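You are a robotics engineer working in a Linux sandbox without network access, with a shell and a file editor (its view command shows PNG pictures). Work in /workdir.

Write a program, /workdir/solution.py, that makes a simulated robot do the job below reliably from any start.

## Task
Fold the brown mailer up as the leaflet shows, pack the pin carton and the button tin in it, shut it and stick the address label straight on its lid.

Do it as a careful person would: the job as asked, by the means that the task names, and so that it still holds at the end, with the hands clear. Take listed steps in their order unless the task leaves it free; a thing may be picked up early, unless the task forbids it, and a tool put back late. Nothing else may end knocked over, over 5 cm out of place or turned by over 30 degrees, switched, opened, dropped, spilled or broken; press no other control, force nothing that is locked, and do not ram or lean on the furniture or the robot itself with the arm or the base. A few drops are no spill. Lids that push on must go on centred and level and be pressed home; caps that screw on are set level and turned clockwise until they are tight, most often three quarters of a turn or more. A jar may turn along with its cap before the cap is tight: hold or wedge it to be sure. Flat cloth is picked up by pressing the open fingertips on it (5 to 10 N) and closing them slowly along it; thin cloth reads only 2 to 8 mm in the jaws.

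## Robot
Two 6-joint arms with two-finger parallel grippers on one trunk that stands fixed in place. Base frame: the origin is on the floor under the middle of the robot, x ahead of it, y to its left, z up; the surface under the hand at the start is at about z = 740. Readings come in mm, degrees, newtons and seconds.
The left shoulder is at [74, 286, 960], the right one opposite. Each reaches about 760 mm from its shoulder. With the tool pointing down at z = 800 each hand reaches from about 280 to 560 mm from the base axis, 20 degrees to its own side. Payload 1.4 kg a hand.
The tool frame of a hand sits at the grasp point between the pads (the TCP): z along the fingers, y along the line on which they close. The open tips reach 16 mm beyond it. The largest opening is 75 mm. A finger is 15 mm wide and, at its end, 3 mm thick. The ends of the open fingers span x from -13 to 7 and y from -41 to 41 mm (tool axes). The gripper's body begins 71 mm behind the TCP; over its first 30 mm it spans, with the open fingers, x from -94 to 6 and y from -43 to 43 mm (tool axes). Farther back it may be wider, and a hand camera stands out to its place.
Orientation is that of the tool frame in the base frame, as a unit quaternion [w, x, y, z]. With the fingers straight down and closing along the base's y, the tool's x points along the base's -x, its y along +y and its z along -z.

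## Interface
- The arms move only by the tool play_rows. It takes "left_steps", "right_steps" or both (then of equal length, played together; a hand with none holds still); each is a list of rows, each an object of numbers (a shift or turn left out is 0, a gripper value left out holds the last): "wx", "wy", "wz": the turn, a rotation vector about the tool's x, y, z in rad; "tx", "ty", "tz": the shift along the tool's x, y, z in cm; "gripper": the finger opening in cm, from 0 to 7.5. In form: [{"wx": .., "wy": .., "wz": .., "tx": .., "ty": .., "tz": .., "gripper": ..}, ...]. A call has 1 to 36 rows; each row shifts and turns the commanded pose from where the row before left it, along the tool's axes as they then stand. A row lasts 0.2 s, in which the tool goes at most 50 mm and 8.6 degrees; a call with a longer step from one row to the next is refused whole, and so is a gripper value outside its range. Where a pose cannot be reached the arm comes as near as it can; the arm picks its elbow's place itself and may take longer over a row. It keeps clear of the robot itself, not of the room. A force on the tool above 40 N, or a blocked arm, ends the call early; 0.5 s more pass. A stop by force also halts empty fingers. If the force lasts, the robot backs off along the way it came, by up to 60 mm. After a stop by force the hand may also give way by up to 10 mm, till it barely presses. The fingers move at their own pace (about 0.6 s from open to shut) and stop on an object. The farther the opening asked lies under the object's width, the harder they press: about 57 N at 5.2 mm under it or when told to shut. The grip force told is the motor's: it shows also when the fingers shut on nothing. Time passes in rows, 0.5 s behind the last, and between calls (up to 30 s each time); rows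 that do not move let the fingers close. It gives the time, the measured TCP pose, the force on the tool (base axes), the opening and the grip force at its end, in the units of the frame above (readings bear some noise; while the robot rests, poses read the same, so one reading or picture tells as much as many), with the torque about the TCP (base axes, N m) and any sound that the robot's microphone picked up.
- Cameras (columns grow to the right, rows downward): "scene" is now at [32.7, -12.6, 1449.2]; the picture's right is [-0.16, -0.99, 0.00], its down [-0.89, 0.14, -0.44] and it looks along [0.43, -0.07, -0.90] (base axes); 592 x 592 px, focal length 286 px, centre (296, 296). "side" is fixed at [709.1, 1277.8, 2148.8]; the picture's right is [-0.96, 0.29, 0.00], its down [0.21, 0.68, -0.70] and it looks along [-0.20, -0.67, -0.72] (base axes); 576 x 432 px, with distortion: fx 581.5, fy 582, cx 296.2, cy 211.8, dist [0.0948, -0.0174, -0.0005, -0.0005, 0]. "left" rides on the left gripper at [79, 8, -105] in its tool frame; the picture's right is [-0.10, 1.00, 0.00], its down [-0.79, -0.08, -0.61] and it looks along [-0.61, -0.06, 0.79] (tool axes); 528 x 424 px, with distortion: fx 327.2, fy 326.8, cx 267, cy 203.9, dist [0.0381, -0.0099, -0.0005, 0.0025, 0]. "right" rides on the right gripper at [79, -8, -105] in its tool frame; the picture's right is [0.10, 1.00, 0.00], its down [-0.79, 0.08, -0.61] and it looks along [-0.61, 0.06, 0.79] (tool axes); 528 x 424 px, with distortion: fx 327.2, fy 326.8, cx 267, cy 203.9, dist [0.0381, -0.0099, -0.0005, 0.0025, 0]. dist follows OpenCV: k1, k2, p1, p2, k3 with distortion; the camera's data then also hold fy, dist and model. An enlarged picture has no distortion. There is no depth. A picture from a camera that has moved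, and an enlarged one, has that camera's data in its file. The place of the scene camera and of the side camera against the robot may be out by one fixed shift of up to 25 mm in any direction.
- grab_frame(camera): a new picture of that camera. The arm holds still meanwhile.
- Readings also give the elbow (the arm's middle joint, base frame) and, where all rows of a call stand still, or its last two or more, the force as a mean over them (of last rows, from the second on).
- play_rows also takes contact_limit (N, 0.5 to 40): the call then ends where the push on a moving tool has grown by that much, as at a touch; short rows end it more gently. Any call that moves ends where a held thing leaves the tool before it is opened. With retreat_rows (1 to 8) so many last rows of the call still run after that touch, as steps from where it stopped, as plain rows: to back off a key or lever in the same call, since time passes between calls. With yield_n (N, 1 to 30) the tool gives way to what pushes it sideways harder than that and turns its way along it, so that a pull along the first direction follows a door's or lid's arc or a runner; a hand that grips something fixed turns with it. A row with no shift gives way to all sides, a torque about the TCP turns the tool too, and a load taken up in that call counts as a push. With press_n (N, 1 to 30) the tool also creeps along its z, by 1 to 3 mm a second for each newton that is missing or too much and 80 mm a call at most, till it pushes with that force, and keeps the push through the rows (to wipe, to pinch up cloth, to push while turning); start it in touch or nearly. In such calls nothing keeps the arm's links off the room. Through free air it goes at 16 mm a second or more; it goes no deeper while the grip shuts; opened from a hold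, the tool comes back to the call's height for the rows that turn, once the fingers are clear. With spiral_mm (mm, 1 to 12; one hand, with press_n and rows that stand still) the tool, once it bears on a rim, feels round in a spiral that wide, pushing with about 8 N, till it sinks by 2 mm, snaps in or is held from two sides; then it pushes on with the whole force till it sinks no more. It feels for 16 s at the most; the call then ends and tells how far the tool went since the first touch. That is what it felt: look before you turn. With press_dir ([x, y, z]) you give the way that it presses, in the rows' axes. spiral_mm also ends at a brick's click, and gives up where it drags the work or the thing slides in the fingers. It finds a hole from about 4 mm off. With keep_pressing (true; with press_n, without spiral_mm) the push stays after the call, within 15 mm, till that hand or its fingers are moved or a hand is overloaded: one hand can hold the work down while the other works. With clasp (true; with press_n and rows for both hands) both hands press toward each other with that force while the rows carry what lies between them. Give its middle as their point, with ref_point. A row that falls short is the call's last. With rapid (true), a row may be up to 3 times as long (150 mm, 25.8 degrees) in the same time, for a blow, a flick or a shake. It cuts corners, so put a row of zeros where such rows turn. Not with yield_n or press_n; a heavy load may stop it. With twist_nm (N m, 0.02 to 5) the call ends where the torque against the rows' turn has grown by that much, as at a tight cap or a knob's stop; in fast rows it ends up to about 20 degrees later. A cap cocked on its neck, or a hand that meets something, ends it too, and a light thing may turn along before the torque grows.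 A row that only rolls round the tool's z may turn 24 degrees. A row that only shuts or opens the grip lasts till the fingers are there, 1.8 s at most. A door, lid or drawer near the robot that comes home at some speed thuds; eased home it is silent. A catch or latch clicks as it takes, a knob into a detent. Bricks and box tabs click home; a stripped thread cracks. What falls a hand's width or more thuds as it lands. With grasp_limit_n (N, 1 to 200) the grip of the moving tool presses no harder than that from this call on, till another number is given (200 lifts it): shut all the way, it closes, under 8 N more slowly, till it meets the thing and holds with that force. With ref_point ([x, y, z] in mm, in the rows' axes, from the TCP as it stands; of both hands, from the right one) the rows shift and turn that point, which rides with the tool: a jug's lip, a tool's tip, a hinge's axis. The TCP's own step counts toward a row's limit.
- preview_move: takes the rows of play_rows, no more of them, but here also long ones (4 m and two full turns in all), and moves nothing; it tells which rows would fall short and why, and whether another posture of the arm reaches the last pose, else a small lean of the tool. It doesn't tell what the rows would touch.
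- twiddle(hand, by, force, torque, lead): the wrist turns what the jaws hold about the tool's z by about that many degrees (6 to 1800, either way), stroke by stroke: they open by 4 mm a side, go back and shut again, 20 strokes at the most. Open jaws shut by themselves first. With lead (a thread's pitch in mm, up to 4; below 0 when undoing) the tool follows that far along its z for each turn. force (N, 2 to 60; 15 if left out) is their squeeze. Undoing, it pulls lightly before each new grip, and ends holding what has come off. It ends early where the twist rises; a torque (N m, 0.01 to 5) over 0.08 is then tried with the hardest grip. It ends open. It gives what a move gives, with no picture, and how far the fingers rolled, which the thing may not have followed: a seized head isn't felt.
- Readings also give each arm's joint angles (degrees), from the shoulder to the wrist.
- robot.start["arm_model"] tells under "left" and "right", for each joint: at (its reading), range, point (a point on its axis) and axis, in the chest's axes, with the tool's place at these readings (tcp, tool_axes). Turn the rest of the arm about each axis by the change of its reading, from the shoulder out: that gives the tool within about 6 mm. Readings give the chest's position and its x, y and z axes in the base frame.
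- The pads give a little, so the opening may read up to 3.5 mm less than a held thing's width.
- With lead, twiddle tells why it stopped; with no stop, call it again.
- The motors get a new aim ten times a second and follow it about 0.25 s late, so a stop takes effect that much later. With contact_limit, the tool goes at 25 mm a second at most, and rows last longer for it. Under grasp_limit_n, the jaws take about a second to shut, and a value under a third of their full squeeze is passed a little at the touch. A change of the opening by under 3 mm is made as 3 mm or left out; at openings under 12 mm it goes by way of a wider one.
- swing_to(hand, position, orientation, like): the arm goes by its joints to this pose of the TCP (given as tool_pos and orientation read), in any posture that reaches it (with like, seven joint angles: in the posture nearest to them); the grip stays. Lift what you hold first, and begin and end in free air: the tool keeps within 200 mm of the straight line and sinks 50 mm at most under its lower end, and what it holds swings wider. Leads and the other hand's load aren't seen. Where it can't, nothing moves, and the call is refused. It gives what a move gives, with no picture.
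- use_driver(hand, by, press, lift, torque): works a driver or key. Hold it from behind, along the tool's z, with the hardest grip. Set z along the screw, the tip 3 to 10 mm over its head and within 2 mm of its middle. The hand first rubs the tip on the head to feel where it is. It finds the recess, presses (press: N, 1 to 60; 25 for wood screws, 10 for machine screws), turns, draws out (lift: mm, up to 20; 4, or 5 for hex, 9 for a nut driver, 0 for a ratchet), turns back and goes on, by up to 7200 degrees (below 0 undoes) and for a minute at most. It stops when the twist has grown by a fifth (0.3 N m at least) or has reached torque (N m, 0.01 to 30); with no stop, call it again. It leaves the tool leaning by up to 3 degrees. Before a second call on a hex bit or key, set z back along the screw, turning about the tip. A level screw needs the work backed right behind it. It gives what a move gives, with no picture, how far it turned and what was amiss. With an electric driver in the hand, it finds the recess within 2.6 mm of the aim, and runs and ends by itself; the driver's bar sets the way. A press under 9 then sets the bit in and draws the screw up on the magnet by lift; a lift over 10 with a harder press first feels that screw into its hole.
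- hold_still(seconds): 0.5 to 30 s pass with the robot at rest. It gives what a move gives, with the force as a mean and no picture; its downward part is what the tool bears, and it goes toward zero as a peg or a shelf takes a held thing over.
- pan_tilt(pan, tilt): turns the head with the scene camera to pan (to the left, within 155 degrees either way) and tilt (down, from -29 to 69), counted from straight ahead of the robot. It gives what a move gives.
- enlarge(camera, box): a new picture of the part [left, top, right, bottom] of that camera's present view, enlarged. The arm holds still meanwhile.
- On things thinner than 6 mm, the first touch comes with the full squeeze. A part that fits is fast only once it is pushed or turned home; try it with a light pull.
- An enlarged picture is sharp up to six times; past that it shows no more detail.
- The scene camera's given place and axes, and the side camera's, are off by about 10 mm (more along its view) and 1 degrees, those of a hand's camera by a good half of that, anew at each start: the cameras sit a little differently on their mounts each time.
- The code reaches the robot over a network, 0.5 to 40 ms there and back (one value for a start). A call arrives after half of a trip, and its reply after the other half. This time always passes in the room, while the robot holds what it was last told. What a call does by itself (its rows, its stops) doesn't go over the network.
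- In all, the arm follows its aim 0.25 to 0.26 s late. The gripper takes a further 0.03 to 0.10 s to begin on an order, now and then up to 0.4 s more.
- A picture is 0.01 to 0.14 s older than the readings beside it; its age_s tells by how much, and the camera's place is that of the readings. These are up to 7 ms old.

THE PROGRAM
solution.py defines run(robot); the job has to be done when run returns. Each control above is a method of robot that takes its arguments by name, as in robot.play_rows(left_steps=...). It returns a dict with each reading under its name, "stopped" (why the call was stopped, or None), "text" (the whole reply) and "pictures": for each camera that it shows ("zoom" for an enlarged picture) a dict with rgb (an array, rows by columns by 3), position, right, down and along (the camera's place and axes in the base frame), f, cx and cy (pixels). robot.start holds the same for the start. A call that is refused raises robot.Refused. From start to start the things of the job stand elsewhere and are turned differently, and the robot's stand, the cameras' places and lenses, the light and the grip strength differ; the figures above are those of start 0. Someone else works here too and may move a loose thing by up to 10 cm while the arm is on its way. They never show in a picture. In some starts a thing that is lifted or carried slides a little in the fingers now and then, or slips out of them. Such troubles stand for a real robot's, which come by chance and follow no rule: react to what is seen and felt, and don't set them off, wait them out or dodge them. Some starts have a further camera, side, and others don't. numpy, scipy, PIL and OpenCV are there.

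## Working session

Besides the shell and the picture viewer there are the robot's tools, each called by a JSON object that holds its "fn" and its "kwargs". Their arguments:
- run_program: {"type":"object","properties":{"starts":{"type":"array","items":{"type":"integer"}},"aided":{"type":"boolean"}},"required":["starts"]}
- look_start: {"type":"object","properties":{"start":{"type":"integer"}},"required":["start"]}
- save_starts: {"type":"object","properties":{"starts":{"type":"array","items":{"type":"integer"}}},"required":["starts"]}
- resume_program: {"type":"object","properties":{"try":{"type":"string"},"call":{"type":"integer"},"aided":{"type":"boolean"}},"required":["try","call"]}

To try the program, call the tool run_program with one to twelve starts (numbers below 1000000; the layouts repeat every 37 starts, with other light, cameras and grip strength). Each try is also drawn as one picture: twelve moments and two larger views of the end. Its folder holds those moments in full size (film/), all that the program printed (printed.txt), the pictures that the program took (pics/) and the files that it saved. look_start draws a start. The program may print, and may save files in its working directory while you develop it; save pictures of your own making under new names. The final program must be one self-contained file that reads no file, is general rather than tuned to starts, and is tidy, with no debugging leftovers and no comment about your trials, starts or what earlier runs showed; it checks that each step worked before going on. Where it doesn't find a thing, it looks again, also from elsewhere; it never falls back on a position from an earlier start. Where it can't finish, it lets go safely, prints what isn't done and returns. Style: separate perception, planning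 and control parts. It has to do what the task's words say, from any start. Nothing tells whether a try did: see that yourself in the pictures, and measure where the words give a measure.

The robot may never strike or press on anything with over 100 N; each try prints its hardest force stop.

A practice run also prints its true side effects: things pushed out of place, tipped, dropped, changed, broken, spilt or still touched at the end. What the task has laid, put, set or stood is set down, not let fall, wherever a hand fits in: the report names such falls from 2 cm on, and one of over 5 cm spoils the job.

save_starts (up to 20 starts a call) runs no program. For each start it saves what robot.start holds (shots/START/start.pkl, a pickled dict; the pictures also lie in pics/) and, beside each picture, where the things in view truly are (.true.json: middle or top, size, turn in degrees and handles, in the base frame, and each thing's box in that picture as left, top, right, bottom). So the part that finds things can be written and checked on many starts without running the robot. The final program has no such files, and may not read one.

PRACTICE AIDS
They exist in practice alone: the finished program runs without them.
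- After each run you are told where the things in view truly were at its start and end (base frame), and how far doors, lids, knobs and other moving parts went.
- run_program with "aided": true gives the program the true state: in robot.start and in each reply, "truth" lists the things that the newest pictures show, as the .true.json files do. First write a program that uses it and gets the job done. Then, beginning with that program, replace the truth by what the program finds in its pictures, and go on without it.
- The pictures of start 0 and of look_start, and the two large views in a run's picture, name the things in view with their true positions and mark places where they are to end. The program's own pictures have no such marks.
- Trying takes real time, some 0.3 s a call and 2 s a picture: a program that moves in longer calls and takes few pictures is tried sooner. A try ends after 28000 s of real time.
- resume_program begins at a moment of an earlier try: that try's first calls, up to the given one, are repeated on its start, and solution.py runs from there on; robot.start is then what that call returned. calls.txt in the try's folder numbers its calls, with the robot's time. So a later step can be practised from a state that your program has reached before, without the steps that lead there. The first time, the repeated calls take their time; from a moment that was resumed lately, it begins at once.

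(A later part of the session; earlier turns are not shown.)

```bash
cd /workdir && cat src/e_strokes.py
```

```text
# =========================================================================== planning: the strokes

RAISED = 20  # degrees from which on a finger gets under a flap
# Where along its crease, and how far out, a flat flap has a free edge.
EDGES = {"front": list(product((-65, -35, 35, 65), [57.6])), "back": [(-102, 55.5), (102, 55.5)]}
# Where along its crease and how far out a raised flap can be pinched, with the hand's heading and pitch.
EAR_GRIPS = [(x, 38, heading, pitch) for x, heading in ((-124, 0), (124, 180)) for pitch in (46, 50, 53)]
GRIPS = {"front": list(product((-55, 0, 55), [32], (0, 180), (0, 25, 45))) + EAR_GRIPS, "back": EAR_GRIPS,
         "tuck": list(product((-25, 25), [30], (0, 180), (0, 25, 45))),
         "wingR": [(-14, 30, 180, -pitch) for pitch in (20, 32, 44)], "wingL": [(14, 30, 0, -pitch) for pitch in (20, 32, 44)],
         **dict.fromkeys(("innerL", "innerR"), list(product([0], [32], (0, 180), (0, 25, 45))))}


def sprung_back(degrees):
    """What a crease keeps of a fold at which it was held for some seconds."""
    return max(0, 0.62 * (degrees - 14))


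def lowest_corner(pitch, y=0.0):
    """Point of a fingertip that touches first."""
    return TIP + [np.clip(pitch, -6.5, 6.5), y, 0]


def over_flap(degrees, radius, x=0.0):
    """Point of a crease's frame that lies on the flap when it is folded that far."""
    return np.array([x, radius * cosd(degrees), radius * sind(degrees)])


def presses(mailer, force=10):
    """Ways to hold the mailer down with two spread fingertips."""
    spots = [(x * side, 0, opening) for x, opening in ((45, 50), (122, 70), (180, 70), (192, 50)) for side in (-1, 1)]
    spots += [(0, y, 70) for y in (-70, 0, 80, 150)]
    flat = [Prism(np.eye(4), HULLS[name], CARD) for name in PANELS if mailer.lies_flat(name)]
    strokes = []
    for (x, y, opening), heading, pitch in product(spots, range(0, 360, 20), (8, 22, 36)):
        R, tip = attitude(heading, pitch), lowest_corner(pitch)
        tips = np.array([x, y, 0]) + np.outer([-1, 1], R[:, 1]) * (opening / 2 + 7)
        if np.min([solid.distance(tips) for solid in flat], 0).max() <= 0:
            def at(z, back=0):
                return tool_at(np.array([x, y, z]) - back * R[:, 2], R, tip)
            above, on = Step(at(25, 50), opening, 25), Step(at(1), opening, 5)
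            strokes.append(Stroke([above, Step(at(8), opening, 25), on, on._replace(force=-force * EZ, foot=tip)],
                                  [on, Step(at(12), opening, 8), above], tips, (), -np.hypot(x, y) / 30))
    return roomy(strokes, mailer, 6)


def side_grips(mailer, held=None):
    """Ways to hold the mailer by a finished side wall, in another shape if that is given."""
    strokes, held = [], held or mailer
    for (letter, x), heading, pitch in product((("L", -89.9), ("R", 89.9)), (90, -90), (0, 15, 28, 40)):
        if mailer.side_is_home(letter):
            R = attitude(heading, pitch)
            above, on = (tool_at(np.array([x, -10, 34]) - back * R[:, 2], R) for back in (85, 0))
            tipped = held.folded("base") @ on
            foot = apply(inverse(tipped), [93.3 * np.sign(held["heel"]), 0, 0])
            strokes.append(Stroke([Step(above, 36), Step(on, 36, exact=True), Step(on, 0, wait=0.2),
                                   Step(tipped, 0, force=-4 * EZ, foot=foot, shape=held)],
                                  [Step(on, 0), Step(on, 36, wait=0.2), Step(above, 36)], (), side_panels(letter), 10))
    return roomy(strokes, mailer)


def rim_presses(mailer, letters="LR", leans=(30, 38)):
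    """Ways to hold the mailer down by the top of a side wall, clear of the lid's wings."""
    strokes = []
    for letter, y, heading, pitch, lean in product(letters, (-15, 10), (90, -90), (0, 20, 35), leans):
        x = (88.5 + lean / 12) * (1 if letter == "R" else -1)
        R = turn(EY, lean * np.sign(x)) @ attitude(heading, pitch)
        above, near, on = (Step(tool_at(np.array([x, y, z]) - back * R[:, 2], R, lowest_corner(pitch)), 0)
                           for z, back in ((70, 60), (68, 0), (60, 0)))
        work = [above, near._replace(exact=True), on._replace(pace=3), on._replace(pace=5, force=-20 * EZ)]
        strokes.append(Stroke(work, [on._replace(pace=5), near, above], [x, y, 0], side_panels(letter)))
    return roomy(strokes, mailer)


def with_holds(mailer, strokes, within=250):
    """The strokes, and the ways in which the other hand can hold the mailer without meeting what they fold."""
    shapes = {step.shape for stroke in strokes[:1] for step in stroke.steps if step.shape}
    moved = [solid for shape in shapes for name, solid in zip(PANELS, shape.solids)
             if not np.allclose(shape.folded(name), mailer.folded(name))]
    options = side_grips(mailer) + presses(mailer, 15)
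    held = [hold.work[-1] for hold in options]
    room = clearance(Arm.hand_balls(np.array([step.pose for step in held]), [step.opening for step in held]), moved)
    holds = [hold for hold, each in zip(options, room) if each > 8 and abs(hold.poses[2, 0, 3]) < within]
    return strokes, holds


def handles(mailer, names=EDGES):
    """Ways to take the mailer by a wall that is off the table."""
    strokes = side_grips(mailer)
    for name in names:
        if mailer[name] > RAISED and mailer.lies_flat(PANELS[name][0]):
            strokes += pinch_folds(mailer, name, {max(mailer[name], 60), 90}, wait=0)
    return strokes


def lifts(mailer, name, tops=(58, 50, 42, 34)):
    """Ways to raise a low flap: one fingertip stands at its crease, the other takes its edge, and the hand rolls."""
    C, now = mailer.crease(name), max(mailer[name], 0)
    if name == "back":
        tops = [min(68, 74 - now)]  # with a low back wall the lid's weight would tip the mailer
    strokes = []
    for (x, length), heading, pitch, top in product(EDGES[name], (0, 180), (0, 10, 18), tops):
        span, inner = length * cosd(now) + 2, -cosd(heading) / 2
        if name == "back" and x * inner > 0:
            x += np.sign(x) * 0.6 * now  # a finger widens upward, and must not meet the lid

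        def at(roll, z, opening, y=-3):
            R = turn(EX, roll) @ attitude(heading, pitch)
            return C @ tool_at(np.array([x, y, z]), R, lowest_corner(pitch, inner * opening))

        def rolled(roll, press, squeeze, wait=0, share=1):
            return Step(at(roll, 1.4, span), span - 12, 6, wait, squeeze, -press * C[:3, :3] @ [0, 0.1, 1],
                        lowest_corner(pitch, inner * span * share), shape=mailer.but(**{name: now + roll + 3}))
        wide, loose, kept = span + 9, min(75, span + 16), mailer.but(**{name: sprung_back(now + top + 4)})
        work = [Step(at(-2.8, 60, wide, -6), wide), Step(at(-2.8, 6, wide, -6), wide, 20, exact=True),
                Step(at(-2.8, 1, wide, -6), wide, 3), rolled(-2.8, 26, 14, 0, 0.7)._replace(opening=wide),
                rolled(-2.8, 26, 14, 0.6, 0.7), rolled(min(top - 5, 28), 26, 14), rolled((top + min(top, 28)) / 2, 22, 8),
                rolled(top, 28 - top / 5, 8, 7)]
        rest = max(0, kept[name] - now - 3)
        leave = [rolled(rest, 12, 8), rolled(rest, 4, 200, 0.6)._replace(opening=loose, pose=at(rest, 1.4, loose)),
                 Step(at(rest, 25, loose), loose, 8, shape=kept), Step(at(0, 75, loose), loose, 20, shape=kept)]
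        strokes.append(Stroke(work, leave, apply(C, [x, -3, 0]), hanging_on(name), top - pitch / 2))
    return roomy(strokes, mailer)


def gripped(mailer, name):
    """The mailer once a flap is between shut fingers, which cannot lie as low as the flap can."""
    return mailer.but(**{name: mailer[name] + max(0, 33 - mailer.slope(name))})


def pinches(mailer, name, course, way_back, wait=0, press=0, merit=0):
    """Ways to take a flap by its faces and to lead the mailer through the shapes of a course and of the way back."""
    first = gripped(mailer, name)
    under = 57 * sind(first[name] - mailer[name]) + np.interp(first.slope(name), [33, 70], [7, 12]) + 2 * abs(mailer["heel"])
    nearest = ((under + 3) * cosd(first.slope(name)) + 1 - first.crease(name)[2, 3]) / sind(first.slope(name))
    reach = 90 if any(abs(mailer[each]) > 15 for each in hanging_on(name)[1:] if "ear" in each) else 140
    strokes = []
    for x, radius, heading, pitch in (grip for grip in GRIPS[name] if abs(grip[0]) < reach):
        radius = max(radius, nearest + 7 * sind(pitch))

        def at(shape, opening, back=0, **options):
            angle = shape[name]
            R = turn(EX, angle - 90) @ attitude(heading, pitch)
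            spot = over_flap(angle, radius, x) + over_flap(angle + 90, max(0, opening / 2 - under)) - back * R[:, 2]
            return Step(shape.crease(name) @ tool_at(spot, R), opening, shape=shape, **options)
        work = [at(first, under + 16, 70)._replace(shape=mailer), at(first, under + 16, exact=True), at(first, 0, wait=0.2)]
        work += [at(shape, 0, force=-press * EZ if press else None) for shape in course]
        work[-1] = work[-1]._replace(wait=wait)
        if course[-1]["heel"]:
            work[-1] = work[-1]._replace(foot=apply(inverse(work[-1].pose), [93.3 * np.sign(course[-1]["heel"]), -54, 0]))
        leave = [at(shape, 0) for shape in way_back]
        leave += [leave[-1]._replace(opening=26, wait=0.2), leave[-1]._replace(opening=30, pose=leave[-1].pose @ frame(-70 * EZ))]
        strokes.append(Stroke(work, leave, (), hanging_on(name), merit))
    return roomy(strokes, mailer)


def pinch_folds(mailer, name, tops, wait=8):
    """Ways to fold a pinched flap on, and to hold it there while the crease takes its set."""
    first, strokes = gripped(mailer, name), []
    for top in tops:
        folded, kept = mailer.but(**{name: top}), mailer.but(**{name: max(first[name], sprung_back(top))})
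        strokes += pinches(mailer, name, first.towards(folded, 8), folded.towards(kept, 4), wait, merit=-top / 4)
    return strokes


def wall_pushes(mailer, name, top):
    """Ways to push a lifted wall over with the shut fingertips; the back wall is at first pushed by a wing.

    To stay upright a wall has to be pressed well past the angle at which its ears meet the side walls.
    """
    now, kept = mailer[name], min(top - 6, 88)
    rising = np.r_[np.arange(now, min(top, 136), 14), [angle for angle in (137, 144) if angle < top], top]
    angles = np.r_[rising, np.arange(min(top - 12, 137), kept, -14), kept]
    shapes, C, last = [mailer.but(**{name: angle}) for angle in angles], mailer.crease(name), len(rising) - 1
    normals = np.array([C[:3, :3] @ over_flap(angle + 90, 1) for angle in angles])
    forces = np.outer(np.interp(angles, [134, 144, 152], [0, 11, 21]), -EZ)
    over, strokes = np.interp(angles, [92, 134], [0, 1]), []
    for side, heading, lean, twist in product((-1, 1), range(0, 360, 15), (45, 58, 72), range(0, 360, 30)):
        start = np.array([115 * side, 108] if name == "back" else [40 * side, 47])
        spots = [apply(C, over_flap(angle, out, x)) for angle, (x, out) in
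                 zip(angles, start + np.outer(over, [40 * side, 47] - start))]
        R = attitude(heading, lean + over * (14 - lean)) @ turn(EZ, twist)
        if normals[0] @ R[0, :, 2] < -0.52:
            continue
        depths = [sunk(tool_at(spot, each), shape, hanging_on(name), normal)
                  for spot, each, shape, normal in zip(spots, R, shapes, normals)]

        def at(i, off=0, back=0, **options):
            spot = spots[i] - (depths[i] + off) * normals[i] - back * R[i, :, 2]
            force = forces[i] + (angles[i] > now and not off) * normals[i] * 90 / norm(spots[i][1:] - C[1:3, 3])
            return Step(tool_at(spot, R[i]), 0, 10, force=force, shape=shapes[i], **options)
        if max(depths) < 17:
            work = [at(0, 8, 55), at(0, 8, exact=True)] + [at(i) for i in range(last)] + [at(last, wait=7)]
            leave = [at(i) for i in range(last + 1, len(angles) - 1)] + [at(-1, 8), at(-1, 14, 55)]
            strokes.append(Stroke(work, leave, apply(C, [40 * side, 0, 0]), hanging_on(name), -max(depths)))
    return with_holds(mailer, roomy(strokes, mailer, 6))


def sunk(pose, mailer, names, normal):
    """How far the shut fingers at a pose have to be drawn back against the normal to lie outside some panels."""
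    fingers = slice(2 * len(Arm.FINGER))
    balls, radii, depth = Arm.hand_balls(pose[None], 0)[0, fingers], Arm.RADII[fingers], 0
    for name, solid in zip(PANELS, mailer.solids):
        if name in names:
            under = (balls @ solid.normals.T - solid.limits).max(-1) < radii
            depth = np.max((balls - solid.T[:3, 3]) @ normal + radii + CARD / 2, where=under, initial=depth)
    return depth


def wall_holds(mailer, held):
    """Ways to hold the mailer in a shape by a finished side wall, or else by its front wall."""
    kept = mailer.but(front=max(mailer["front"], 86))
    return side_grips(mailer, held) + pinches(mailer, "front", mailer.towards(held, 2), [kept], press=5)


def side_lifts(mailer, letter):
    """Ways to draw an outer wall up by its inner wall, which the other hand tips off the table."""
    outer, inner, far = "outer" + letter, "inner" + letter, "outer" + "LR".replace(letter, "")
    held = mailer.but(front=91, heel=8 if letter == "L" else -8, **{far: max(mailer[far], 8)})
    up, kept = (held.but(**{outer: angle, inner: 4}) for angle in (90, sprung_back(90)))
    strokes = pinches(held, inner, gripped(held, inner).towards(up, 8), up.towards(kept, 3), 3)
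    return strokes, wall_holds(mailer, held)


def pushes(mailer, name, course, way_back, spots, wait):
    """Ways to push a flap through a course with the shut fingertips, at one of the spots (along its crease, out)."""
    shapes, top = [mailer] + course + way_back, len(course)
    creases, angles = np.array([shape.crease(name) for shape in shapes]), np.array([shape[name] for shape in shapes])
    normals = np.array([C[:3, :3] @ over_flap(angle + 90, 1) for C, angle in zip(creases, angles)])
    rests = [max(angles[0], sprung_back(angle)) for angle in np.maximum.accumulate(angles)]
    torques = CREASE_SPRING * crease_length(name) * np.maximum(angles - rests, 0)
    shares, strokes = (angles - angles[0]) / (angles[top] - angles[0]), []
    for heading, lean, swing, twist in product(range(0, 360, 24), (25, 40, 55), (0, 35), range(0, 360, 40)):
        R = turn(creases[0, :3, 0], swing * shares) @ attitude(heading, lean) @ turn(EZ, twist)
        facing = np.einsum("nij,ni->nj", R, normals)
        for rank, (x, radius) in enumerate(spots if facing[0, 2] > -0.4 and facing[top, 2] > 0 else ()):
            def at(i, off=0, rise=0, **options):
                off += CARD / 2 + np.abs(facing[i]) @ [6.5, 3, 0]
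                spot = apply(creases[i], over_flap(angles[i], radius, x)) - off * normals[i] + rise * (EZ - R[i, :, 2]) / 2
                return Step(tool_at(spot, R[i]), 0, force=normals[i] * torques[i] / radius, shape=shapes[i], **options)
            work = [at(0, 20, 70), at(0, 20, exact=True)] + [at(i) for i in range(top)] + [at(top, wait=wait)]
            leave = [at(i) for i in range(top + 1, len(shapes) - 1)] + [at(-1, 7), at(-1, 9, 70)]
            strokes.append(Stroke(work, leave, (), [name], -swing / 10 - 10 * rank))
    return roomy(strokes, mailer, 6)


def ear_pushes(mailer, name, top):
    """An ear is best pushed low down, where that does not bend its wall back."""
    folded, kept = mailer.but(**{name: top}), mailer.but(**{name: sprung_back(top) - 12})
    spots = [(height * np.sign(mailer.crease(name)[2, 0]), 37) for height in (-12, 4)]
    return pushes(mailer, name, mailer.towards(folded, 6), folded.towards(kept, 3), spots, 6)


def roll_overs(mailer, letter):
    """Ways to roll a raised side over the ears and to press it home, while the other hand keeps the front upright.

    The leading fingertip rides on the inner wall; the trailing one comes to lie outside the outer wall.
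    """
    holds, mailer = wall_holds(mailer, mailer.but(front=91)), mailer.but(front=91)
    side, (outer, top, inner) = 1 if letter == "R" else -1, side_panels(letter)[:3]
    now, curl = mailer[outer], mailer[top] + mailer[inner]

    def riding(upright, curled, roll, off=CARD / 2, out=190):
        more = max(0, curled - curl)
        bend = min(90, mailer[top] + 0.7 * more)
        shape = mailer.but(**{outer: upright, top: bend, inner: curl + more - bend})
        x, _, z = apply(shape.folded(inner), [side * out, 0, -off]) * [side, 1, 1]
        opening = (4 - (x - 93.3) * sind(upright) + z * cosd(upright)) / sind(upright + roll)
        return x, z, roll, np.clip(opening, 45, 70), shape

    def scooping(upright, radius, roll, off):
        _, x, z = over_flap(upright, radius) + over_flap(upright - 90, off) + over_flap(180 - roll, 75)
        return 93.3 + x, z, roll, 75, mailer.but(**{outer: upright})

    if curl < 78:
        way = [riding(now, 0, 40, 40, 225), riding(now, 0, 40, 18), riding(now + 8, curl + 22, 40),
               riding(75, curl + 22, 40), riding(90, curl + 28, 38), riding(90, max(80, curl + 28), 33)]
    else:
        roll = np.clip(90 - now, 30, 55)
        way = [scooping(now, 115, roll, 8), scooping(now, 36, roll, 7), scooping(72, 46, 38, 1), scooping(90, 44, 38, 2)]
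    way.append(riding(90, max(115, curl + 10), 20, out=196))
    way += [(x, z, 0, opening, mailer.but(**{outer: 90, top: 90, inner: angle}))
            for x, z, opening, angle in ((62, 26, 35, 52), (63, 8, 33, 66))]
    home, strokes = mailer.but(**{outer: 90, top: 90, inner: 90}), []
    for pitch in (26, 34, 42):
        def at(x, z, roll, opening, shape=home, press=0, **options):
            R = attitude(90, pitch, side * roll)
            tip = lowest_corner(pitch, side * opening / 2)
            return Step(tool_at(np.array([side * x, -4, z]), R, tip), opening, force=-press * EZ, foot=tip, shape=shape,
                        **options)
        work = [at(*way[0]), at(*way[1], exact=True)] + [at(*row, pace=8) for row in way[2:-1]] + [at(*way[-1], pace=8, wait=3)]
        work.append(at(86.9, 12, 0, 6, pace=5, wait=0.2))
        for snug in (8, 8.5, 7.5):  # sliding down the double wall draws the tabs into their slots
            work += [at(81.9, 12, 0, 16, wait=0.2), at(81.9, 16, 0, 16), at(89.9 - snug / 2, 16, 0, snug, wait=0.2),
                     at(89.9 - snug / 2, 14, 0, snug, press=27, pace=8), at(89.9 - snug / 2, 6, 0, snug)]
        leave = [at(79.9, 10, 0, 20, wait=0.2), at(58, 16, 0, 60), at(52, 85, 0, 75)]
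        strokes.append(Stroke(work, leave, [side * 85, 0, 0], side_panels(letter)))
    return roomy(strokes, mailer), holds


def wing_squeezes(mailer, letter):
    """Ways to lay a half folded wing flat on the lid: the fingers slide astride the lid's side, and shut."""
    name, side = "wing" + letter, 1 if letter == "R" else -1
    flat, strokes = mailer.but(**{name: 171}), []
    for pitch in (38, 48, 58):
        def at(shape, off=0, back=0, **options):
            angle, R = shape[name], turn(EX, -90) @ attitude(90 + 90 * side, pitch)
            _, x, z = over_flap(angle, 34) + over_flap(angle - 90, off + CARD / 2)
            behind = np.interp(angle, [80, 110], [7, CARD / 2]) + off / 3
            spot = np.array([side * (82.3 + x), 178, (z - behind) / 2]) - back * R[:, 2]
            return Step(shape.folded("lid") @ tool_at(spot, R, TIP - 5 * EX), z + behind, 8, shape=shape, **options)
        kept = mailer.but(**{name: 92})
        work = [at(mailer, 12, 60), at(mailer, 12, exact=True)] + [at(shape) for shape in [mailer] + mailer.towards(flat, 6)]
        work.append(work[-1]._replace(opening=0, wait=8))
        leave = [at(shape) for shape in flat.towards(kept, 4)] + [at(kept, 8), at(kept, 12, 60)]
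        strokes.append(Stroke(work, leave, (), [name, "lid", "tuck"]))
    return roomy(strokes, mailer)


def tuck_ins(mailer):
    """Ways to lower the lid by its tuck flap, which is pushed in as far as needed to pass behind the front wall."""
    course = [mailer.but(lid=max(lid, min(mailer["lid"], 55)), tuck=max(tuck, mailer["tuck"] + 3))
              for lid, tuck in ((14, 0), (28, 68), (42, 85), (53, 112), (62, 113), (68, 110))]
    return pushes(mailer, "tuck", course, [mailer.but(lid=67, tuck=103)], [(0, 28)], 1)


def lid_presses(mailer):
    """Ways to press the lid home."""
    shut, strokes = mailer.but(lid=91, tuck=89), []
    for heading, pitch in product(range(0, 360, 30), (10, 25)):
        def at(shape, up=0, **options):
            spot = apply(shape.folded("lid"), [0, 200, -CARD / 2]) + up * EZ
            return Step(tool_at(spot, attitude(heading, pitch), lowest_corner(pitch)), 0, 6, shape=shape, **options)
        work = [at(mailer, 60), at(mailer, 10)] + [at(shape) for shape in mailer.towards(shut, 3)]
        strokes.append(Stroke(work + [at(shut, force=-14 * EZ, wait=8)], [at(shut), at(shut, 70)], [0, -34, 0], ["lid"]))
    return roomy(strokes, mailer)


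def item_grip(pitch, heading=0):
    """Tool frame, against an item's middle, in which the fingers lie against its long sides."""
    return tool_at(np.array([-5 * cosd(heading), 0, -4.5]), attitude(heading, pitch), lowest_corner(pitch))


def item_picks(mailer, item, squeeze=0):
    """Ways to pick an item up such that the hand fits between the mailer's front and its lid."""
    strokes, T = [], inverse(mailer.base) @ item.T
    for pitch, heading in product((27, 31, 35), (0, 180)):
        def at(up, opening, **options):
            return Step(frame(up * EZ) @ T @ item_grip(pitch, heading), opening, **options)
        work = [at(60, 75), at(24, 75, exact=True), at(0, 75, pace=6), at(0, 0, squeeze=squeeze, wait=1.6)]
        strokes.append(Stroke(work, [at(22, 0, squeeze=squeeze, pace=6)], merit=-3 * abs(pitch - 31)))
    return strokes


def item_drops(mailer, grip, width, squeeze, x):
    """Ways to set a held item down lengthwise on the mailer's floor."""
    strokes = []
    for yaw in (90, -90):
        def at(up, opening=0, aside=0, **options):
            spot = [x - aside * np.sign(x), 2.5 - max(0, up - 70) / 2, CARD / 2 + ITEM_HEIGHT / 2 + up]
            return Step(frame(spot, turn(EZ, yaw)) @ grip, opening or width, squeeze=squeeze, **options)
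        work = [at(95), at(66, exact=True), at(10, pace=8), at(-1, pace=3)]
        strokes.append(Stroke(work, [at(0, width + 7, 1, wait=0.6), at(24, width + 7, 1, pace=6), at(95, width + 7, 8)], [x, 0, 0],
                              side_panels("R" if x > 0 else "L")))
    return roomy(strokes, mailer)


def item_slides(mailer, item, shift):
    """Ways to slide an item over the table under two fingertips."""
    strokes, T = [], inverse(mailer.base)
    for heading, pitch in product(range(0, 360, 30), (7, 25, 42)):
        def at(share, up, press=0, pull=0, pace=8):
            tip, force = lowest_corner(pitch), press * (pull * unit(shift) - EZ)
            pose = tool_at(item.T[:3, 3] + share * shift + (ITEM_HEIGHT / 2 + up) * EZ, attitude(heading, pitch), tip)
            return Step(T @ pose, 24, pace, force=T[:3, :3] @ force, foot=tip)
        work = [at(0, 50), at(0, 8)._replace(exact=True), at(0, 0, 4, pace=3), at(0, 0, 4, 0.5), at(1, 0, 4, 0.5), at(1, 0, 4)]
        strokes.append(Stroke(work, [at(1, 0), at(1, 50)]))
    return strokes
```

```bash
cd /workdir && cat src/f_control.py src/g_job.py
```

```text
# =========================================================================== control: moving the arms

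def eased(count):
    """Where, counted in rows of full pace, a move of so many rows is after each row if it starts and ends softly."""
    speeds = np.r_[0.2, 0.55, np.ones(max(0, count - 1)), 0.6, 0.28, 0.08]
    return np.cumsum(speeds) / speeds.sum() * count


class Motion:
    """Plays joint paths as rows, allowing for the joints' friction, and keeps the arms' state up to date."""

    DRAG = np.radians([0.05, 0.18, 0.15, 0.48, 0.52, 0.5])
    clicks = 0
    GIVE = np.radians([0.19, 0.2, 0.16, 5, 5, 6.4]) / 1000  # how far each joint yields to a torque of 1 N mm

    def __init__(self, robot):
        self.robot = robot
        self.arms = [Arm(robot.start, hand) for hand in HANDS]
        self.command = {hand: tool_frame(robot.start, hand) for hand in HANDS}
        self.asked = {arm.hand: arm.opening for arm in self.arms}
        self.lead = {hand: np.zeros(6) for hand in HANDS}
        self.reply = robot.start
        self.clicks = 0

    def read(self, reply):
        """Take each arm's joint angles from the rounded readings of its joints and of its tool together."""
        self.reply = reply
        for arm in self.arms:
            rough, told = np.radians(reply[arm.hand + "_joint angles"])[JOINTS], tool_frame(reply, arm.hand)
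            T, points, axes = linkage(rough, arm.side)
            J = np.vstack([np.cross(axes, T[:3, 3] - points).T / 80, axes.T, np.eye(6)])
            miss = np.r_[(told[:3, 3] - T[:3, 3]) / 80, rotvec(told[:3, :3] @ T[:3, :3].T), np.zeros(6)]
            q = rough + np.linalg.lstsq(J, miss, rcond=None)[0]
            arm.way = np.clip(arm.way + (q - arm.q) / np.radians(0.2), -1, 1)
            arm.q, arm.opening = q, reply[arm.hand + "_gripper_width"]

    def rebase(self, *arms):
        """After a stop the robot's commands lie where the tools are."""
        for arm in arms:
            self.command[arm.hand], self.lead[arm.hand] = tool_frame(self.reply, arm.hand), np.zeros(6)
            self.asked[arm.hand], arm.aim = None, arm.q.copy()

    def trim(self, arm, share):
        """Put a share of a free arm's miss down to the robot's command lying elsewhere than thought."""
        told, aimed = linkage(np.array([arm.q, arm.aim]), arm.side)[0]
        command, twist = self.command[arm.hand], rotvec(told @ inverse(aimed))
        self.command[arm.hand] = frame(command[:3, 3] + share * (told - aimed)[:3, 3],
                                       rot(share * twist / 2) @ command[:3, :3])

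    def row(self, arm, q, opening):
        hand, limit = arm.hand, np.radians(0.3)
        self.lead[hand] = np.clip(self.lead[hand] + 2 * (q - arm.aim), -self.DRAG, self.DRAG)
        goal = linkage(np.clip(q + self.lead[hand], LOW + limit, HIGH - limit), arm.side)[0]
        far, angle = gap(self.command[hand], goal)
        goal = blend(self.command[hand], goal, 1 / max(1, far / 49, angle / 8.4))
        step = inverse(self.command[hand]) @ goal
        self.command[hand], arm.aim = goal, np.array(q)
        row = dict(zip(("wx", "wy", "wz", "tx", "ty", "tz"), map(float, np.r_[rotvec(step), step[:3, 3] / 10])))
        if opening is not None and opening != self.asked[hand]:
            self.asked[hand] = opening
            row["gripper"] = float(np.clip(opening / 10, 0, 7.5))
        return row

    def play(self, arm, track, carrying=False, **options):
        """Play a track of (joint readings, opening); False if the robot stopped early.

        Card that gives way between the fingers ends a call as a lost load does, so the track is then taken up again.
        """
        while track:
            size = int(np.ceil(len(track) / np.ceil(len(track) / 36)))
            rows = [self.row(arm, *row) for row in track[:size]]
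            self.read(self.robot.play_rows(**{arm.hand + "_steps": rows}, **options))
            text = self.reply["text"]
            self.clicks += sum(line.count("click") for line in text.splitlines() if line.startswith("heard"))
            if self.reply["stopped"]:
                other = self.arms[arm is self.arms[0]]
                held, emptied = other.aim, re.search(r"row (\d+).*held thing left", text)
                self.rebase(*self.arms)
                if carrying or not emptied or not self.play(other, [(held, None)] * 2, carrying=True):
                    return False
                size = int(emptied[1])
            elif "now the measured" in text or "out of reach" in text:
                self.rebase(arm)
                return False
            track = track[size:]
        return True

    def glide(self, arm, rows, openings, wait=0, **options):
        """Play rows of joint readings with a soft start and end; the fingers move by 4 mm or more at a time."""
        opening = arm.opening if self.asked[arm.hand] is None else self.asked[arm.hand]
        table = np.vstack([np.r_[arm.aim, opening], np.c_[rows, np.broadcast_to(openings, len(rows))]])
        track, last = [], table[-1, -1]
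        for *q, wanted in np.transpose([np.interp(eased(len(rows)), range(len(table)), column) for column in table.T]):
            if abs(wanted - opening) >= 4 or abs(wanted - last) < 0.01:
                opening = last if abs(wanted - last) < 4 else wanted
            track.append((q, opening))
        return self.play(arm, track + track[-1:] * round(wait / 0.2), **options)

    def settle(self, arm, within=0.9):
        """Correct the command of an arm that stands in free air until its tool is where it was sent."""
        for _ in range(3):
            far, angle = gap(arm.aimed, arm.pose)
            if far < within and angle < 0.8:
                return
            self.trim(arm, 0.9)
            self.lead[arm.hand] = np.clip(self.lead[arm.hand] + (arm.aim - arm.q) / 2, -self.DRAG, self.DRAG)
            self.play(arm, [(arm.aim, None)] * 2)

    def loaded(self, arm, step, base):
        """The pose to aim at for the tool to stay at a step's pose and to exert its force there."""
        pose = base @ step.pose
        if step.force is None:
            return pose
        q = arm.reach(pose)[0]
        T, points, axes = linkage(q, arm.side)
        return arm.pose_at(q + self.GIVE * (np.cross(axes, apply(T, step.foot) - points) @ base[:3, :3] @ step.force))

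    def follow(self, arm, steps, base):
        """Take a hand through steps that are given against base; False if the robot stopped early."""
        poses, openings = [arm.aimed], [arm.opening if self.asked[arm.hand] is None else self.asked[arm.hand]]
        for step, following in zip(steps, steps[1:] + [None]):
            if arm.reach(base @ step.pose)[1] < -3:
                raise Trouble(f"the {arm.hand} arm cannot reach")
            part = between(poses[-1], self.loaded(arm, step, base), step.pace, 6)
            poses += list(part)
            openings += list(np.linspace(openings[-1], step.opening, len(part) + 1)[1:])
            if following and following.squeeze == step.squeeze and not (step.wait or step.exact):
                continue
            if not self.glide(arm, arm.reach(np.array(poses[1:]))[0], openings[1:], step.wait, grasp_limit_n=step.squeeze):
                return False
            if step.exact:
                self.settle(arm)
            poses, openings = poses[-1:], openings[-1:]
        return True


# =========================================================================== control: the job

class Job:
    """Does the steps one after the other, and looks after each whether it has worked."""

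    def __init__(self, robot):
        self.motion = Motion(robot)
        self.arms = self.motion.arms
        self.world = World()
        self.planner = Planner(self.world, self.arms)

    @property
    def mailer(self):
        return self.world.mailer

    def travel(self, arm, goal, opening):
        """Take an arm through free air to the joint readings goal."""
        for _ in range(3):
            if np.abs(goal - arm.aim).max() < 1e-3:
                return
            narrow = min(opening, arm.opening)
            rows = self.planner.path(arm, goal, narrow)
            if self.motion.glide(arm, np.vstack([rows, goal]), [narrow] * len(rows) + [opening]):
                return self.motion.trim(arm, 0.7)
            self.back_off(arm)
        raise Trouble(f"the {arm.hand} arm is blocked")

    def carry(self, arm, pose, load):
        """Take a hand and the points of its load to a pose; False if the robot stopped on the way."""
        rows = self.planner.path(arm, arm.reach(pose)[0], arm.opening, load)
        return self.motion.glide(arm, rows, 0, carrying=True)

    def park(self, arm):
        self.travel(arm, self.planner.parked(arm), 75)

    def back_off(self, arm):
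        """Let go, and draw the fingers out the way they point."""
        opening = min(75, arm.opening + 16) if arm.opening > 1 else 0
        for _ in range(3):
            out = frame(15 * EZ) @ arm.aimed @ frame(-65 * EZ)
            self.motion.play(arm, [(arm.aim, opening)] * 3, grasp_limit_n=200)
            if self.motion.glide(arm, arm.reach(between(arm.aimed, out, 12, 6))[0], opening):
                return

    def work(self, arm, steps, base):
        """Follow steps, and back off if that fails."""
        done = self.motion.follow(arm, steps, base)
        if not done:
            self.back_off(arm)
        return done

    def begin(self, arm, stroke, base):
        first = stroke.work[0]
        self.travel(arm, arm.reach(base @ first.pose)[0], first.opening)
        return self.work(arm, stroke.work[1:], base)

    def perform(self, plan):
        """Do a stroke, with the other hand holding the mailer or out of the way."""
        base, (arm, stroke, helper, hold) = self.mailer.base, plan
        self.park(arm if hold else self.planner.other(arm))
        if hold:
            if not self.begin(helper, hold, base):
                return
            self.world.mailer = hold.work[-1].shape or self.mailer
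        if self.begin(arm, stroke, base) and self.work(arm, stroke.leave, base):
            self.world.mailer = stroke.leave[-1].shape or self.mailer
        if hold:
            self.park(arm)
            self.work(helper, hold.leave, base)
        self.world.mailer = self.mailer.but(heel=0)

    def prepare(self, what, ways):
        """A plan for one of the strokes that ways gives, the mailer being slid to where it can be made."""
        for _ in range(9):
            strokes, holds = ways()
            plan = self.planner.here(strokes, holds)
            if plan:
                return plan
            drag = self.planner.shift(strokes, holds)
            if not drag:
                break
            plan, place = drag
            self.perform(plan)
            self.world.mailer = self.mailer.but(place)
            self.look()
        raise Trouble("there is no room on the table for " + what)

    def achieve(self, what, done, ways, tries=4):
        """Repeat the strokes that ways gives until done says so."""
        for _ in range(tries):
            if not done():
                self.perform(self.prepare(what, ways))
                self.look()
        if not done():
            raise Trouble(what + " did not work")

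    def raise_walls(self):
        for name in ("front", "back"):
            self.achieve(f"lifting the {name} wall", lambda: self.mailer[name] > RAISED,
                         lambda: (lifts(self.mailer, name), None), 6)
        for name in ("back", "front"):
            tops = iter(range(153, 200, 2))
            self.achieve(f"folding the {name} wall", lambda: self.mailer[name] > 83,
                         lambda: wall_pushes(self.mailer, name, next(tops)))

    def turn_ears(self):
        for name in ("back_earR", "front_earR", "back_earL", "front_earL"):
            self.achieve("turning an ear in", lambda: self.mailer[name] > 68,
                         lambda: with_holds(self.mailer, ear_pushes(self.mailer, name, 145)))

    def close_side(self, letter):
        def ways():
            if self.mailer["outer" + letter] < 32:
                return side_lifts(self.mailer, letter)
            if self.mailer.side_is_home(letter):
                return rim_presses(self.mailer, letter, (0, 12)), None
            if self.mailer["back"] < 84:
                return wall_pushes(self.mailer, "back", 94)
            return roll_overs(self.mailer, letter)
        self.achieve("closing a side", lambda: self.mailer.side_is_home(letter), ways, 8)

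    def pack(self, name, x, squeeze):
        width, things = ITEMS[name][1], self.world.things
        for _ in range(8):
            self.look_for(name)
            if self.mailer.holds(things[name]):
                del things[name]
                return
            self.prepare("packing", lambda: (item_drops(self.mailer, item_grip(31), width, squeeze, x), None))
            drops = item_drops(self.mailer, item_grip(31), width, squeeze, x)
            arms = [arm for arm in self.arms if self.planner.here(drops, spare=ITEMS, arms=[arm])]
            plan = self.planner.here(item_picks(self.mailer, things[name], squeeze), spare=[name], arms=arms)
            if plan:
                self.transfer(name, plan, x, squeeze)
            else:
                plan, shift = self.planner.fetch(name)
                self.perform(plan)
                things[name] = things[name].at(frame(shift) @ things[name].T)
        raise Trouble(f"packing the {name} did not work")

    def transfer(self, name, plan, x, squeeze):
        arm, width, base = plan.arm, ITEMS[name][1], self.mailer.base
        self.perform(plan)
        if abs(arm.opening - width) > 6:
            self.work(arm, [step._replace(opening=75) for step in plan.stroke.work[::-1]], base)
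            return
        item = self.world.things.pop(name)
        grip = self.look_at_load(arm, name, inverse(item.T) @ base @ plan.stroke.work[-1].pose)
        drop = self.planner.here(item_drops(self.mailer, grip, width, squeeze, x), spare=ITEMS, arms=[arm]).stroke
        self.carry(arm, base @ drop.poses[0], apply(inverse(grip), item.outline - ITEM_HEIGHT / 2 * EZ))
        self.work(arm, drop.steps[1:], base)
        self.world.things[name] = item.at(base @ drop.work[-1].pose @ inverse(grip))

    def fold_wing(self, letter):
        def ways():
            if self.mailer[name] < 45:
                return pinch_folds(self.mailer, name, [108]), rim_presses(self.mailer)
            return wing_squeezes(self.mailer, letter), rim_presses(self.mailer)
        name = "wing" + letter
        self.achieve("folding a wing", lambda: self.mailer[name] > 88, ways)

    def shut_lid(self):
        def ways():
            if self.mailer["tuck"] < 30:
                return pinch_folds(self.mailer, "tuck", [78]), rim_presses(self.mailer)
            if self.mailer["lid"] < 63 or self.mailer["tuck"] < 85:
                return tuck_ins(self.mailer), rim_presses(self.mailer)
            return lid_presses(self.mailer), None
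        self.achieve("shutting the lid", lambda: self.mailer["lid"] > 86, ways, 6)
```

```bash
cd /workdir && cat dev/h.py dev/lib.py exp/t8.py exp/t9.py
```

```text
# ---- dev harness
import pickle,time,re,base64,zlib,io
np.set_printoptions(suppress=True,linewidth=200,precision=1,legacy="1.25")
CAL={1:([0.07,-0.01,0.36,3.23,0.05,-3.15,-0.43,0.37,0.23,6.5,1.9,3.8,26.9,-3.3,-2.],[0.01,-0.08,0.41,-1.35,-0.31,3.97,0.36,-0.06,0.21,-3.8,6.7,-0.1,9.3,-6.3,-0.1]),
9:([-0.15,0.01,-0.08,-1.3,-0.35,-0.18,0.01,0.24,0.24,-1.8,-2.9,-1.9,8.,-1.4,-0.5],[-0.79,-0.17,0.67,-0.85,-2.54,0.03,-0.2,-0.32,-0.17,-3.2,0.5,8.5,13.6,-4.9,-0.6]),
28:([0.46,0.14,-0.11,-2.08,-0.43,1.72,0.28,-0.09,-0.14,0.1,-2.5,1.3,7.5,4.9,0.8],[-0.04,-0.21,0.01,1.6,0.8,-2.35,-0.62,0.2,-0.08,5.2,-1.,-1.2,19.,2.5,-3.8])}
HOME={1: [483.0, -1.0], 9: [393.0, 115.0], 28: [403.0, -1.0]}
NM={'front wall':'front','back wall':'back','lid':'lid','tuck flap':'tuck'}
for a,b in (('left','L'),('right','R')):
    NM.update({a+' outer wall':'outer'+b,a+' wall top':'top'+b,a+' inner wall':'inner'+b,a+' back ear':'back_ear'+b,a+' front ear':'front_ear'+b,a+' lid wing':'wing'+b})
def sh(f): return ' '.join(f"{k.replace('front_ear','fe').replace('back_ear','be').replace('outer','o').replace('inner','i').replace('top','t').replace('wing','w')}={v:.0f}" for k,v in f.items() if abs(v)>1.5)
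class Spy:
    def __init__(s,r): s.r=r; s.start=r.start; s.n=0; s.tr={}; s.ang={}; s.note(r.start); s.ims=[]; s.cams={}; s.t=0
    def note(s,r):
        s.seen={}; s.t=r.get('time_s',getattr(s,'t',0))
        for t in r.get('truth',[]):
            s.tr[t['name']]=t
            if t['name'][13:] in NM: s.seen[NM[t['name'][13:]]]=t['now']
        s.ang.update(s.seen)
    def __getattr__(s,k):
        def f(**kw):
            s.n+=1; r=getattr(s.r,k)(**kw); s.note(r)
            if k=='play_rows':
                ex=[l for l in r['text'].split('\n') if l and not re.match(r'(left_|right_|time_s|chest|head|left joints|right joints|truth|stops so far)',l)]
                if ex: print('   !',s.n,str(ex)[:230])
            return r
        return f
    def mailer(s):
        b=s.tr['brown mailer']; return Mailer([*b['centre'][:2],b['yaw']],**s.ang)
    def pic(s,tag,cams=('scene','side'),c=None,rad=200):
        c=apply(s.mailer().base,[0,20,50]) if c is None else c
        for cam in cams:
            if cam in HANDS: im=s.grab_frame(camera=cam)['pictures'][cam]['rgb']
            else:
                if cam not in s.cams:
                    try: s.cams[cam]=s.grab_frame(camera=cam)['pictures'][cam]
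                    except Exception: s.cams[cam]=None
                p=s.cams[cam]
                if p is None: continue
                d=c-p['position'];z=d@p['along'];u=d@p['right']/z*p['f']+p['cx'];v=d@p['down']/z*p['f']+p['cy'];w=rad/z*p['f']
                im=s.enlarge(camera=cam,box=[int(u-w),int(v-w*.75),int(u+w),int(v+w*.75)])['pictures']['zoom']['rgb']
            im=cv2.cvtColor(im,cv2.COLOR_RGB2BGR);h=im.shape[0];k=min(h,int(im.shape[1]*.75));im=cv2.resize(im[(h-k)//2:(h+k)//2],(400,300),interpolation=cv2.INTER_AREA)
            cv2.putText(im,tag,(3,14),0,.5,(0,255,255),1);s.ims.append(im)
    def done(s):
        if s.ims:
            n=min(4,len(s.ims))
            ims=s.ims+[0*s.ims[0]]*(-len(s.ims)%n);cv2.imwrite('m.png',np.vstack([np.hstack(ims[i:i+n]) for i in range(0,len(ims),n)]))
class P_(pickle.Pickler):
    def persistent_id(s,o):
        if isinstance(o,Spy): return 'spy'
        if isinstance(o,type) and globals().get(o.__name__) is o and o.__module__==__name__: return o.__name__
class U_(pickle.Unpickler):
    def persistent_load(s,k): return s.spy if k=='spy' else globals()[k]
SUM=[]; QLOG=[]
def say(*a): print(*a); SUM.append(' '.join(map(str,a)))
STATE=None; VERBOSE=False; PICS=None
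def stepwise(mo,spy):
    f=Motion.follow
    def follow(self,arm,steps,base,**kw):
        if not VERBOSE or len(steps)>30: return f(self,arm,steps,base,**kw)
        for st in steps:
            old=dict(spy.ang); ok=f(self,arm,[st],base,**kw); r=self.reply; m=spy.mailer(); iB=inverse(m.base)
            print(f"    {spy.n} {arm.hand[0]} tip={apply(iB@arm.pose,TIP).round()} e={(iB[:3,:3]@(apply(arm.pose,TIP)-apply(arm.aimed,TIP))).round()} F={(iB[:3,:3]@r[arm.hand+'_ft_force']).round()} w={arm.opening:.0f}/{r[arm.hand+'_finger_force']:.0f} B={apply(inverse(base),m.base[:3,3])[:2].round()},{wrap(m.place[2]-bearing(base[:3,0])):.0f},{spy.tr['brown mailer']['tilt']}",sh({k:v for k,v in spy.seen.items() if abs(v-old.get(k,0))>1}))
            if PICS and len(steps)>3: spy.pic(str(spy.n),PICS,rad=150)
            if not ok: return False
        return True
    Motion.follow=follow
class DevJob(Job):
    def save(s,tag=''):
        b=io.BytesIO(); r=s.motion.reply; s.motion.reply={k:v for k,v in r.items() if k!='pictures'}
        P_(b).dump((s.__dict__,s.spy.n,s.spy.tr,s.spy.ang)); open(f'ck{s.spy.n}.txt','w').write('STATE='+repr(base64.b64encode(zlib.compress(b.getvalue())))+'\n')
    def perform(s,plan,*a,**k):
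        T=plan.stroke.poses[0]; print(f"  do {plan.arm.hand} z={T[:3,2].round(1)} at={T[:3,3].round()} n={len(plan.stroke.steps)}",'hold '+str(plan.hold.poses[2][:3,3].round()) if plan.hold else '',f'cpu={time.process_time():.0f}')
        return Job.perform(s,plan,*a,**k)
class TruthJob(DevJob):
    def setup(s,start=None):
        if start is None: start=min(HOME,key=lambda k:norm(np.array(HOME[k])-s.spy.tr['brown mailer']['centre'][:2]))
        for a,c in zip(s.arms,CAL[start]):
            a.offsets=np.radians(c[:6]); a.mount_error=np.r_[np.radians(c[6:9]),c[9:12]]; a.shift=np.array(c[12:]); a.LEAN=small_frame(np.radians([-.12,-.8,-.12,0,0,0]))
        tr=s.spy.tr; W=s.world
        for n in ('pin carton','button tin'):
            t=tr[n]; W.things[n]=Prism(level_frame([*t['centre'][:2],t['yaw']],748.5),rectangle(*t['size'][:2]),17)
        t=tr['address label']; W.things['feeder']=Prism(level_frame([*t['centre'][:2],t['yaw']],777.5)@frame([0,28,0]),rectangle(120,143),75)
        W.things['leaflet']=Prism(frame([790,30,880]),rectangle(60,420),280)
        W.edge=np.array([1,0,-320.]); W.mailer=s.spy.mailer()
    def look(s):
        s.spy.hold_still(seconds=0.5)
        s.world.mailer=s.spy.mailer(); say(f"#{s.spy.n} t={s.spy.t:.0f}",s.mailer.place,sh(s.mailer.folds),'TILT' if s.spy.tr['brown mailer']['tilt']>3 else ''); s.save()
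        if s.spy.tr['brown mailer']['tilt']>8: raise Trouble('tilted')
    def look_for(s,n):
        s.look(); t=s.spy.tr[n]; s.world.things[n]=Prism(level_frame([*t['centre'][:2],t['yaw']],t['centre'][2]),rectangle(*t['size'][:2]),17)
        T=inverse(s.mailer.base)@s.world.things[n].T; say('  ',n,t['centre'],t['yaw'],t['tilt'],'in mailer',T[:3,3],round(bearing(T[:3,0])))
    def look_at_load(s,arm,n,grip):
        print('  grip',arm.opening,s.motion.reply[arm.hand+'_finger_force']); return grip
def run(robot):
    spy=Spy(robot); job=JOB(spy); job.spy=spy; t0=time.time(); stepwise(job.motion,spy)
    if STATE:
        u=U_(io.BytesIO(zlib.decompress(base64.b64decode(STATE)))); u.spy=spy
        d,spy.n,tr,ang=u.load(); job.__dict__.update(d); spy.tr={**tr,**spy.tr}; spy.ang={**ang,**spy.ang}
    try: main(job,spy)
    except Exception:
        import traceback; print(traceback.format_exc()[-400:] if 'Trouble' not in traceback.format_exc()[-100:] else traceback.format_exc()[-80:])
    spy.done(); print('real',round(time.time()-t0),'cpu',round(time.process_time()))
def once(j,ways):
    n=[0]; p=j.perform
    def done():
        return n[0]>0
    def perform(plan):
        p(plan)
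        if plan.stroke in S[0]: n[0]+=1
    S=[None]
    def w():
        s,h=ways(); S[0]=s; return s,h
    j.perform=perform; sv=j.save
    def save():
        del j.perform,j.save; sv(); j.perform=perform; j.save=save
    j.save=save
    try: j.achieve('x',done,w)
    finally: del j.perform,j.save
import sys,pickle,re,glob,json,time
for _f in sorted(glob.glob('/workdir/src/*.py')): exec(compile(open(_f).read(),_f,'exec'))
np.set_printoptions(suppress=True,linewidth=200,precision=1,legacy="1.25")
def layout(i):
    o={}
    for f in glob.glob(f'/workdir/shots/{i}/pics/*.true.json'):
        d=json.load(open(f)); d=d if isinstance(d,list) else d.get('things',d)
        for t in d: o[t['name']]=t
    return o
def shot(i): return pickle.load(open(f'/workdir/shots/{i}/start.pkl','rb'))
def offline(i,edge=300,leaf=760):
    st=shot(i);tr=layout(i);W=World()
    for n in ('pin carton','button tin'):
        if n in tr: t=tr[n]; W.things[n]=Prism(level_frame([*t['centre'][:2],t['yaw']],748.5),rectangle(*t['size'][:2]),17)
    if 'address label' in tr: t=tr['address label']; W.things['feeder']=Prism(level_frame([*t['centre'][:2],t['yaw']],777.5)@frame([0,28,0]),rectangle(120,143),75)
    W.things['leaflet']=Prism(frame([leaf+30,30,880]),rectangle(60,420),280)
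    W.edge=np.array([1,0,-float(edge)]); b=tr['brown mailer']; W.mailer=Mailer([*b['centre'][:2],b['yaw']])
    return W,Planner(W,[Arm(st,h) for h in HANDS])
def settle_plan(W,P,ways,say=True):
    for k in range(8):
        t=time.time();s,h=ways(W.mailer);p=P.here(s,h)
        if p:
            if say: print(' ok',p.arm.hand,p.stroke.poses[0][:3,2],p.stroke.poses[0][:3,3],W.mailer.place,'hold' if p.hold else '',p.hold.poses[2][:3,3] if p.hold else '',round(time.time()-t,1))
            return p
        p,pl=P.shift(s,h)
        if say: print('   drag',p.arm.hand,pl,'lift' if (pl==W.mailer.place).all() else 'press' if p.stroke.work[-1].force is not None else 'grip',round(time.time()-t,1))
        W.mailer=(p.stroke.leave[-1].shape or W.mailer).but(pl)
    raise Trouble('drags')
def selfcheck(st,m):
    out=[]
    for s,p in zip(st.steps,Arm.hand_balls(st.poses,st.openings)):
        R=Arm.RADII[:len(p)]; sh=s.shape or m
        d=np.array([(so.distance(p)-R)+np.where((np.arange(len(p))<34)&(n in st.touches or sh.lies_flat(n)),999,0) for n,so in zip(PANELS,sh.solids)]); a,b=np.unravel_index(d.argmin(),d.shape)
        out.append(f"{d.min():.0f}:{list(PANELS)[a]}/{b}")
    return ' '.join(out)
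def reachmap(P,S,arm=1,rs=range(300,640,40),step=15):
    a=P.arms[arm]; print('yaw-bearing ',' '.join(f'{y:4d}' for y in range(-180,180,step)))
    for r in rs:
        b=-30*a.side; pl=np.array([[a.shoulder[0]+r*cosd(b),a.shoulder[1]+r*sind(b),y+b] for y in range(-180,180,step)])
        sl=np.max([P.slack(a,st,level_frame(pl,741.4)) for st in S],0); print(f'{r:11d} ',' '.join(f'{s:4.0f}' if s>2.5 else '   .' for s in sl))
def load_ck(run,n):
    import io,zlib,base64
    class U(pickle.Unpickler):
        def persistent_load(s,k): return globals().get(k)
    g={}; exec(open(f'/workdir/runs/{run}/ck{n}.txt').read(),g)
    return U(io.BytesIO(zlib.decompress(base64.b64decode(g['STATE'])))).load()[0]
def placemap(P,S,H=None,xs=(380,440,500,560),ys=(-80,0,80),step=20,margin=0):
    th=P.world.things; P.world.things={}; e=P.world.edge; P.world.edge=np.array([1,0,-320.])
    print('     yaw ',' '.join(f'{y:4d}' for y in range(-180,180,step)))
    for x in xs:
        for y in ys:
            out=[]
            for yaw in range(-180,180,step):
                p=P.choose(S,H,level_frame([[x,y,yaw]],741.4),margin)[1]
                out.append('   '+(p.arm.hand[0] if p else '.'))
            print(f'{x:4d} {y:4d}',' '.join(out))
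    P.world.things=th; P.world.edge=e
def chk(P,S,H=None): p=P.here(S,H); print(len(S),H and len(H),P.here(S) is not None,p and (p.arm.hand,p.stroke.poses[2][:3,2]),p and p.hold and p.hold.poses[2][:3,2:].T.ravel()); return p
def pairs(P,S,H):
    b=P.world.mailer.base
    def fit(X): return [(a,s,P.try_stroke(a,s,b,0)) for a in P.arms for s in X if P.slack(a,s,b[None])[0]>2.5 and P.try_stroke(a,s,b,0) is not None]
    out=[]
    for (a,s,B),(h,t,O) in product(fit(S),fit(H)):
        if a is not h:
            D=norm(B[:,:,None]-O[len(t.work)-1])-Arm.RADII[:,None]-Arm.RADII
            out.append((D.min().round(),np.unravel_index(D.argmin(),D.shape),a.hand,s.poses[2][:3,2],t.poses[2][:3,2:].T.ravel()))
    for o in sorted(out,key=lambda o:-o[0])[:4]: print(o)
JOB=TruthJob
def main(j,spy):
    if not STATE: j.setup()
    j.look()
    j.raise_walls(); j.turn_ears()
    j.close_side('R'); j.close_side('L')
    if 'button tin' in j.world.things: j.pack('button tin',34,12)
    if 'pin carton' in j.world.things: j.pack('pin carton',-32,6)
    spy.pic('p')
    j.fold_wing('R'); j.fold_wing('L'); spy.pic('w')
    j.shut_lid(); spy.pic('s')
    spy.hold_still(seconds=30); j.look()
JOB=TruthJob
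def rims(m,F=14):
    S=[]
    for s,y,heading,pitch,lean in product((-1,),(20,),(90,-90),(0,10,20),(18,24)):
        R = turn(EY, lean * s) @ attitude(heading, pitch); x=88*s
        above, near, on = (Step(tool_at(np.array([x, y, z]) - back * R[:, 2], R, lowest_corner(pitch)), 0) for z, back in ((70, 60), (68, 0), (60, 0)))
        S.append(Stroke([above, near._replace(exact=True), on._replace(pace=3), on._replace(pace=5, force=-F * EZ)], [on._replace(pace=5), near, above], [x, y, 0], side_panels("R" if s>0 else "L"),-pitch-lean))
    return roomy(S,m,1)
def main(j,spy):
    global VERBOSE
    VERBOSE=True
    m=j.mailer
    f=Motion.glide
    def glide(self,arm,*a,**k):
        r=f(self,arm,*a,**k)
        if spy.ang['tuck']>95 and len(spy.ims)<8: spy.pic(str(spy.n),('scene','side'),apply(m.base,[-40,-30,80]),90)
        return r
    Motion.glide=glide
    course=[m.but(lid=L,tuck=T) for L,T in ((61,72),(60,90),(54,113),(61,114),(67,111))]
    j.perform(j.planner.here(pushes(m,'tuck',course,[m.but(lid=66,tuck=103)],[(-60,32)],1),rims(m))); j.look(); spy.pic('t')
    if j.mailer['tuck']>90:
        j.perform(j.planner.here(lid_presses(j.mailer))); j.look(); spy.hold_still(seconds=15); j.look(); spy.pic('s')
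```

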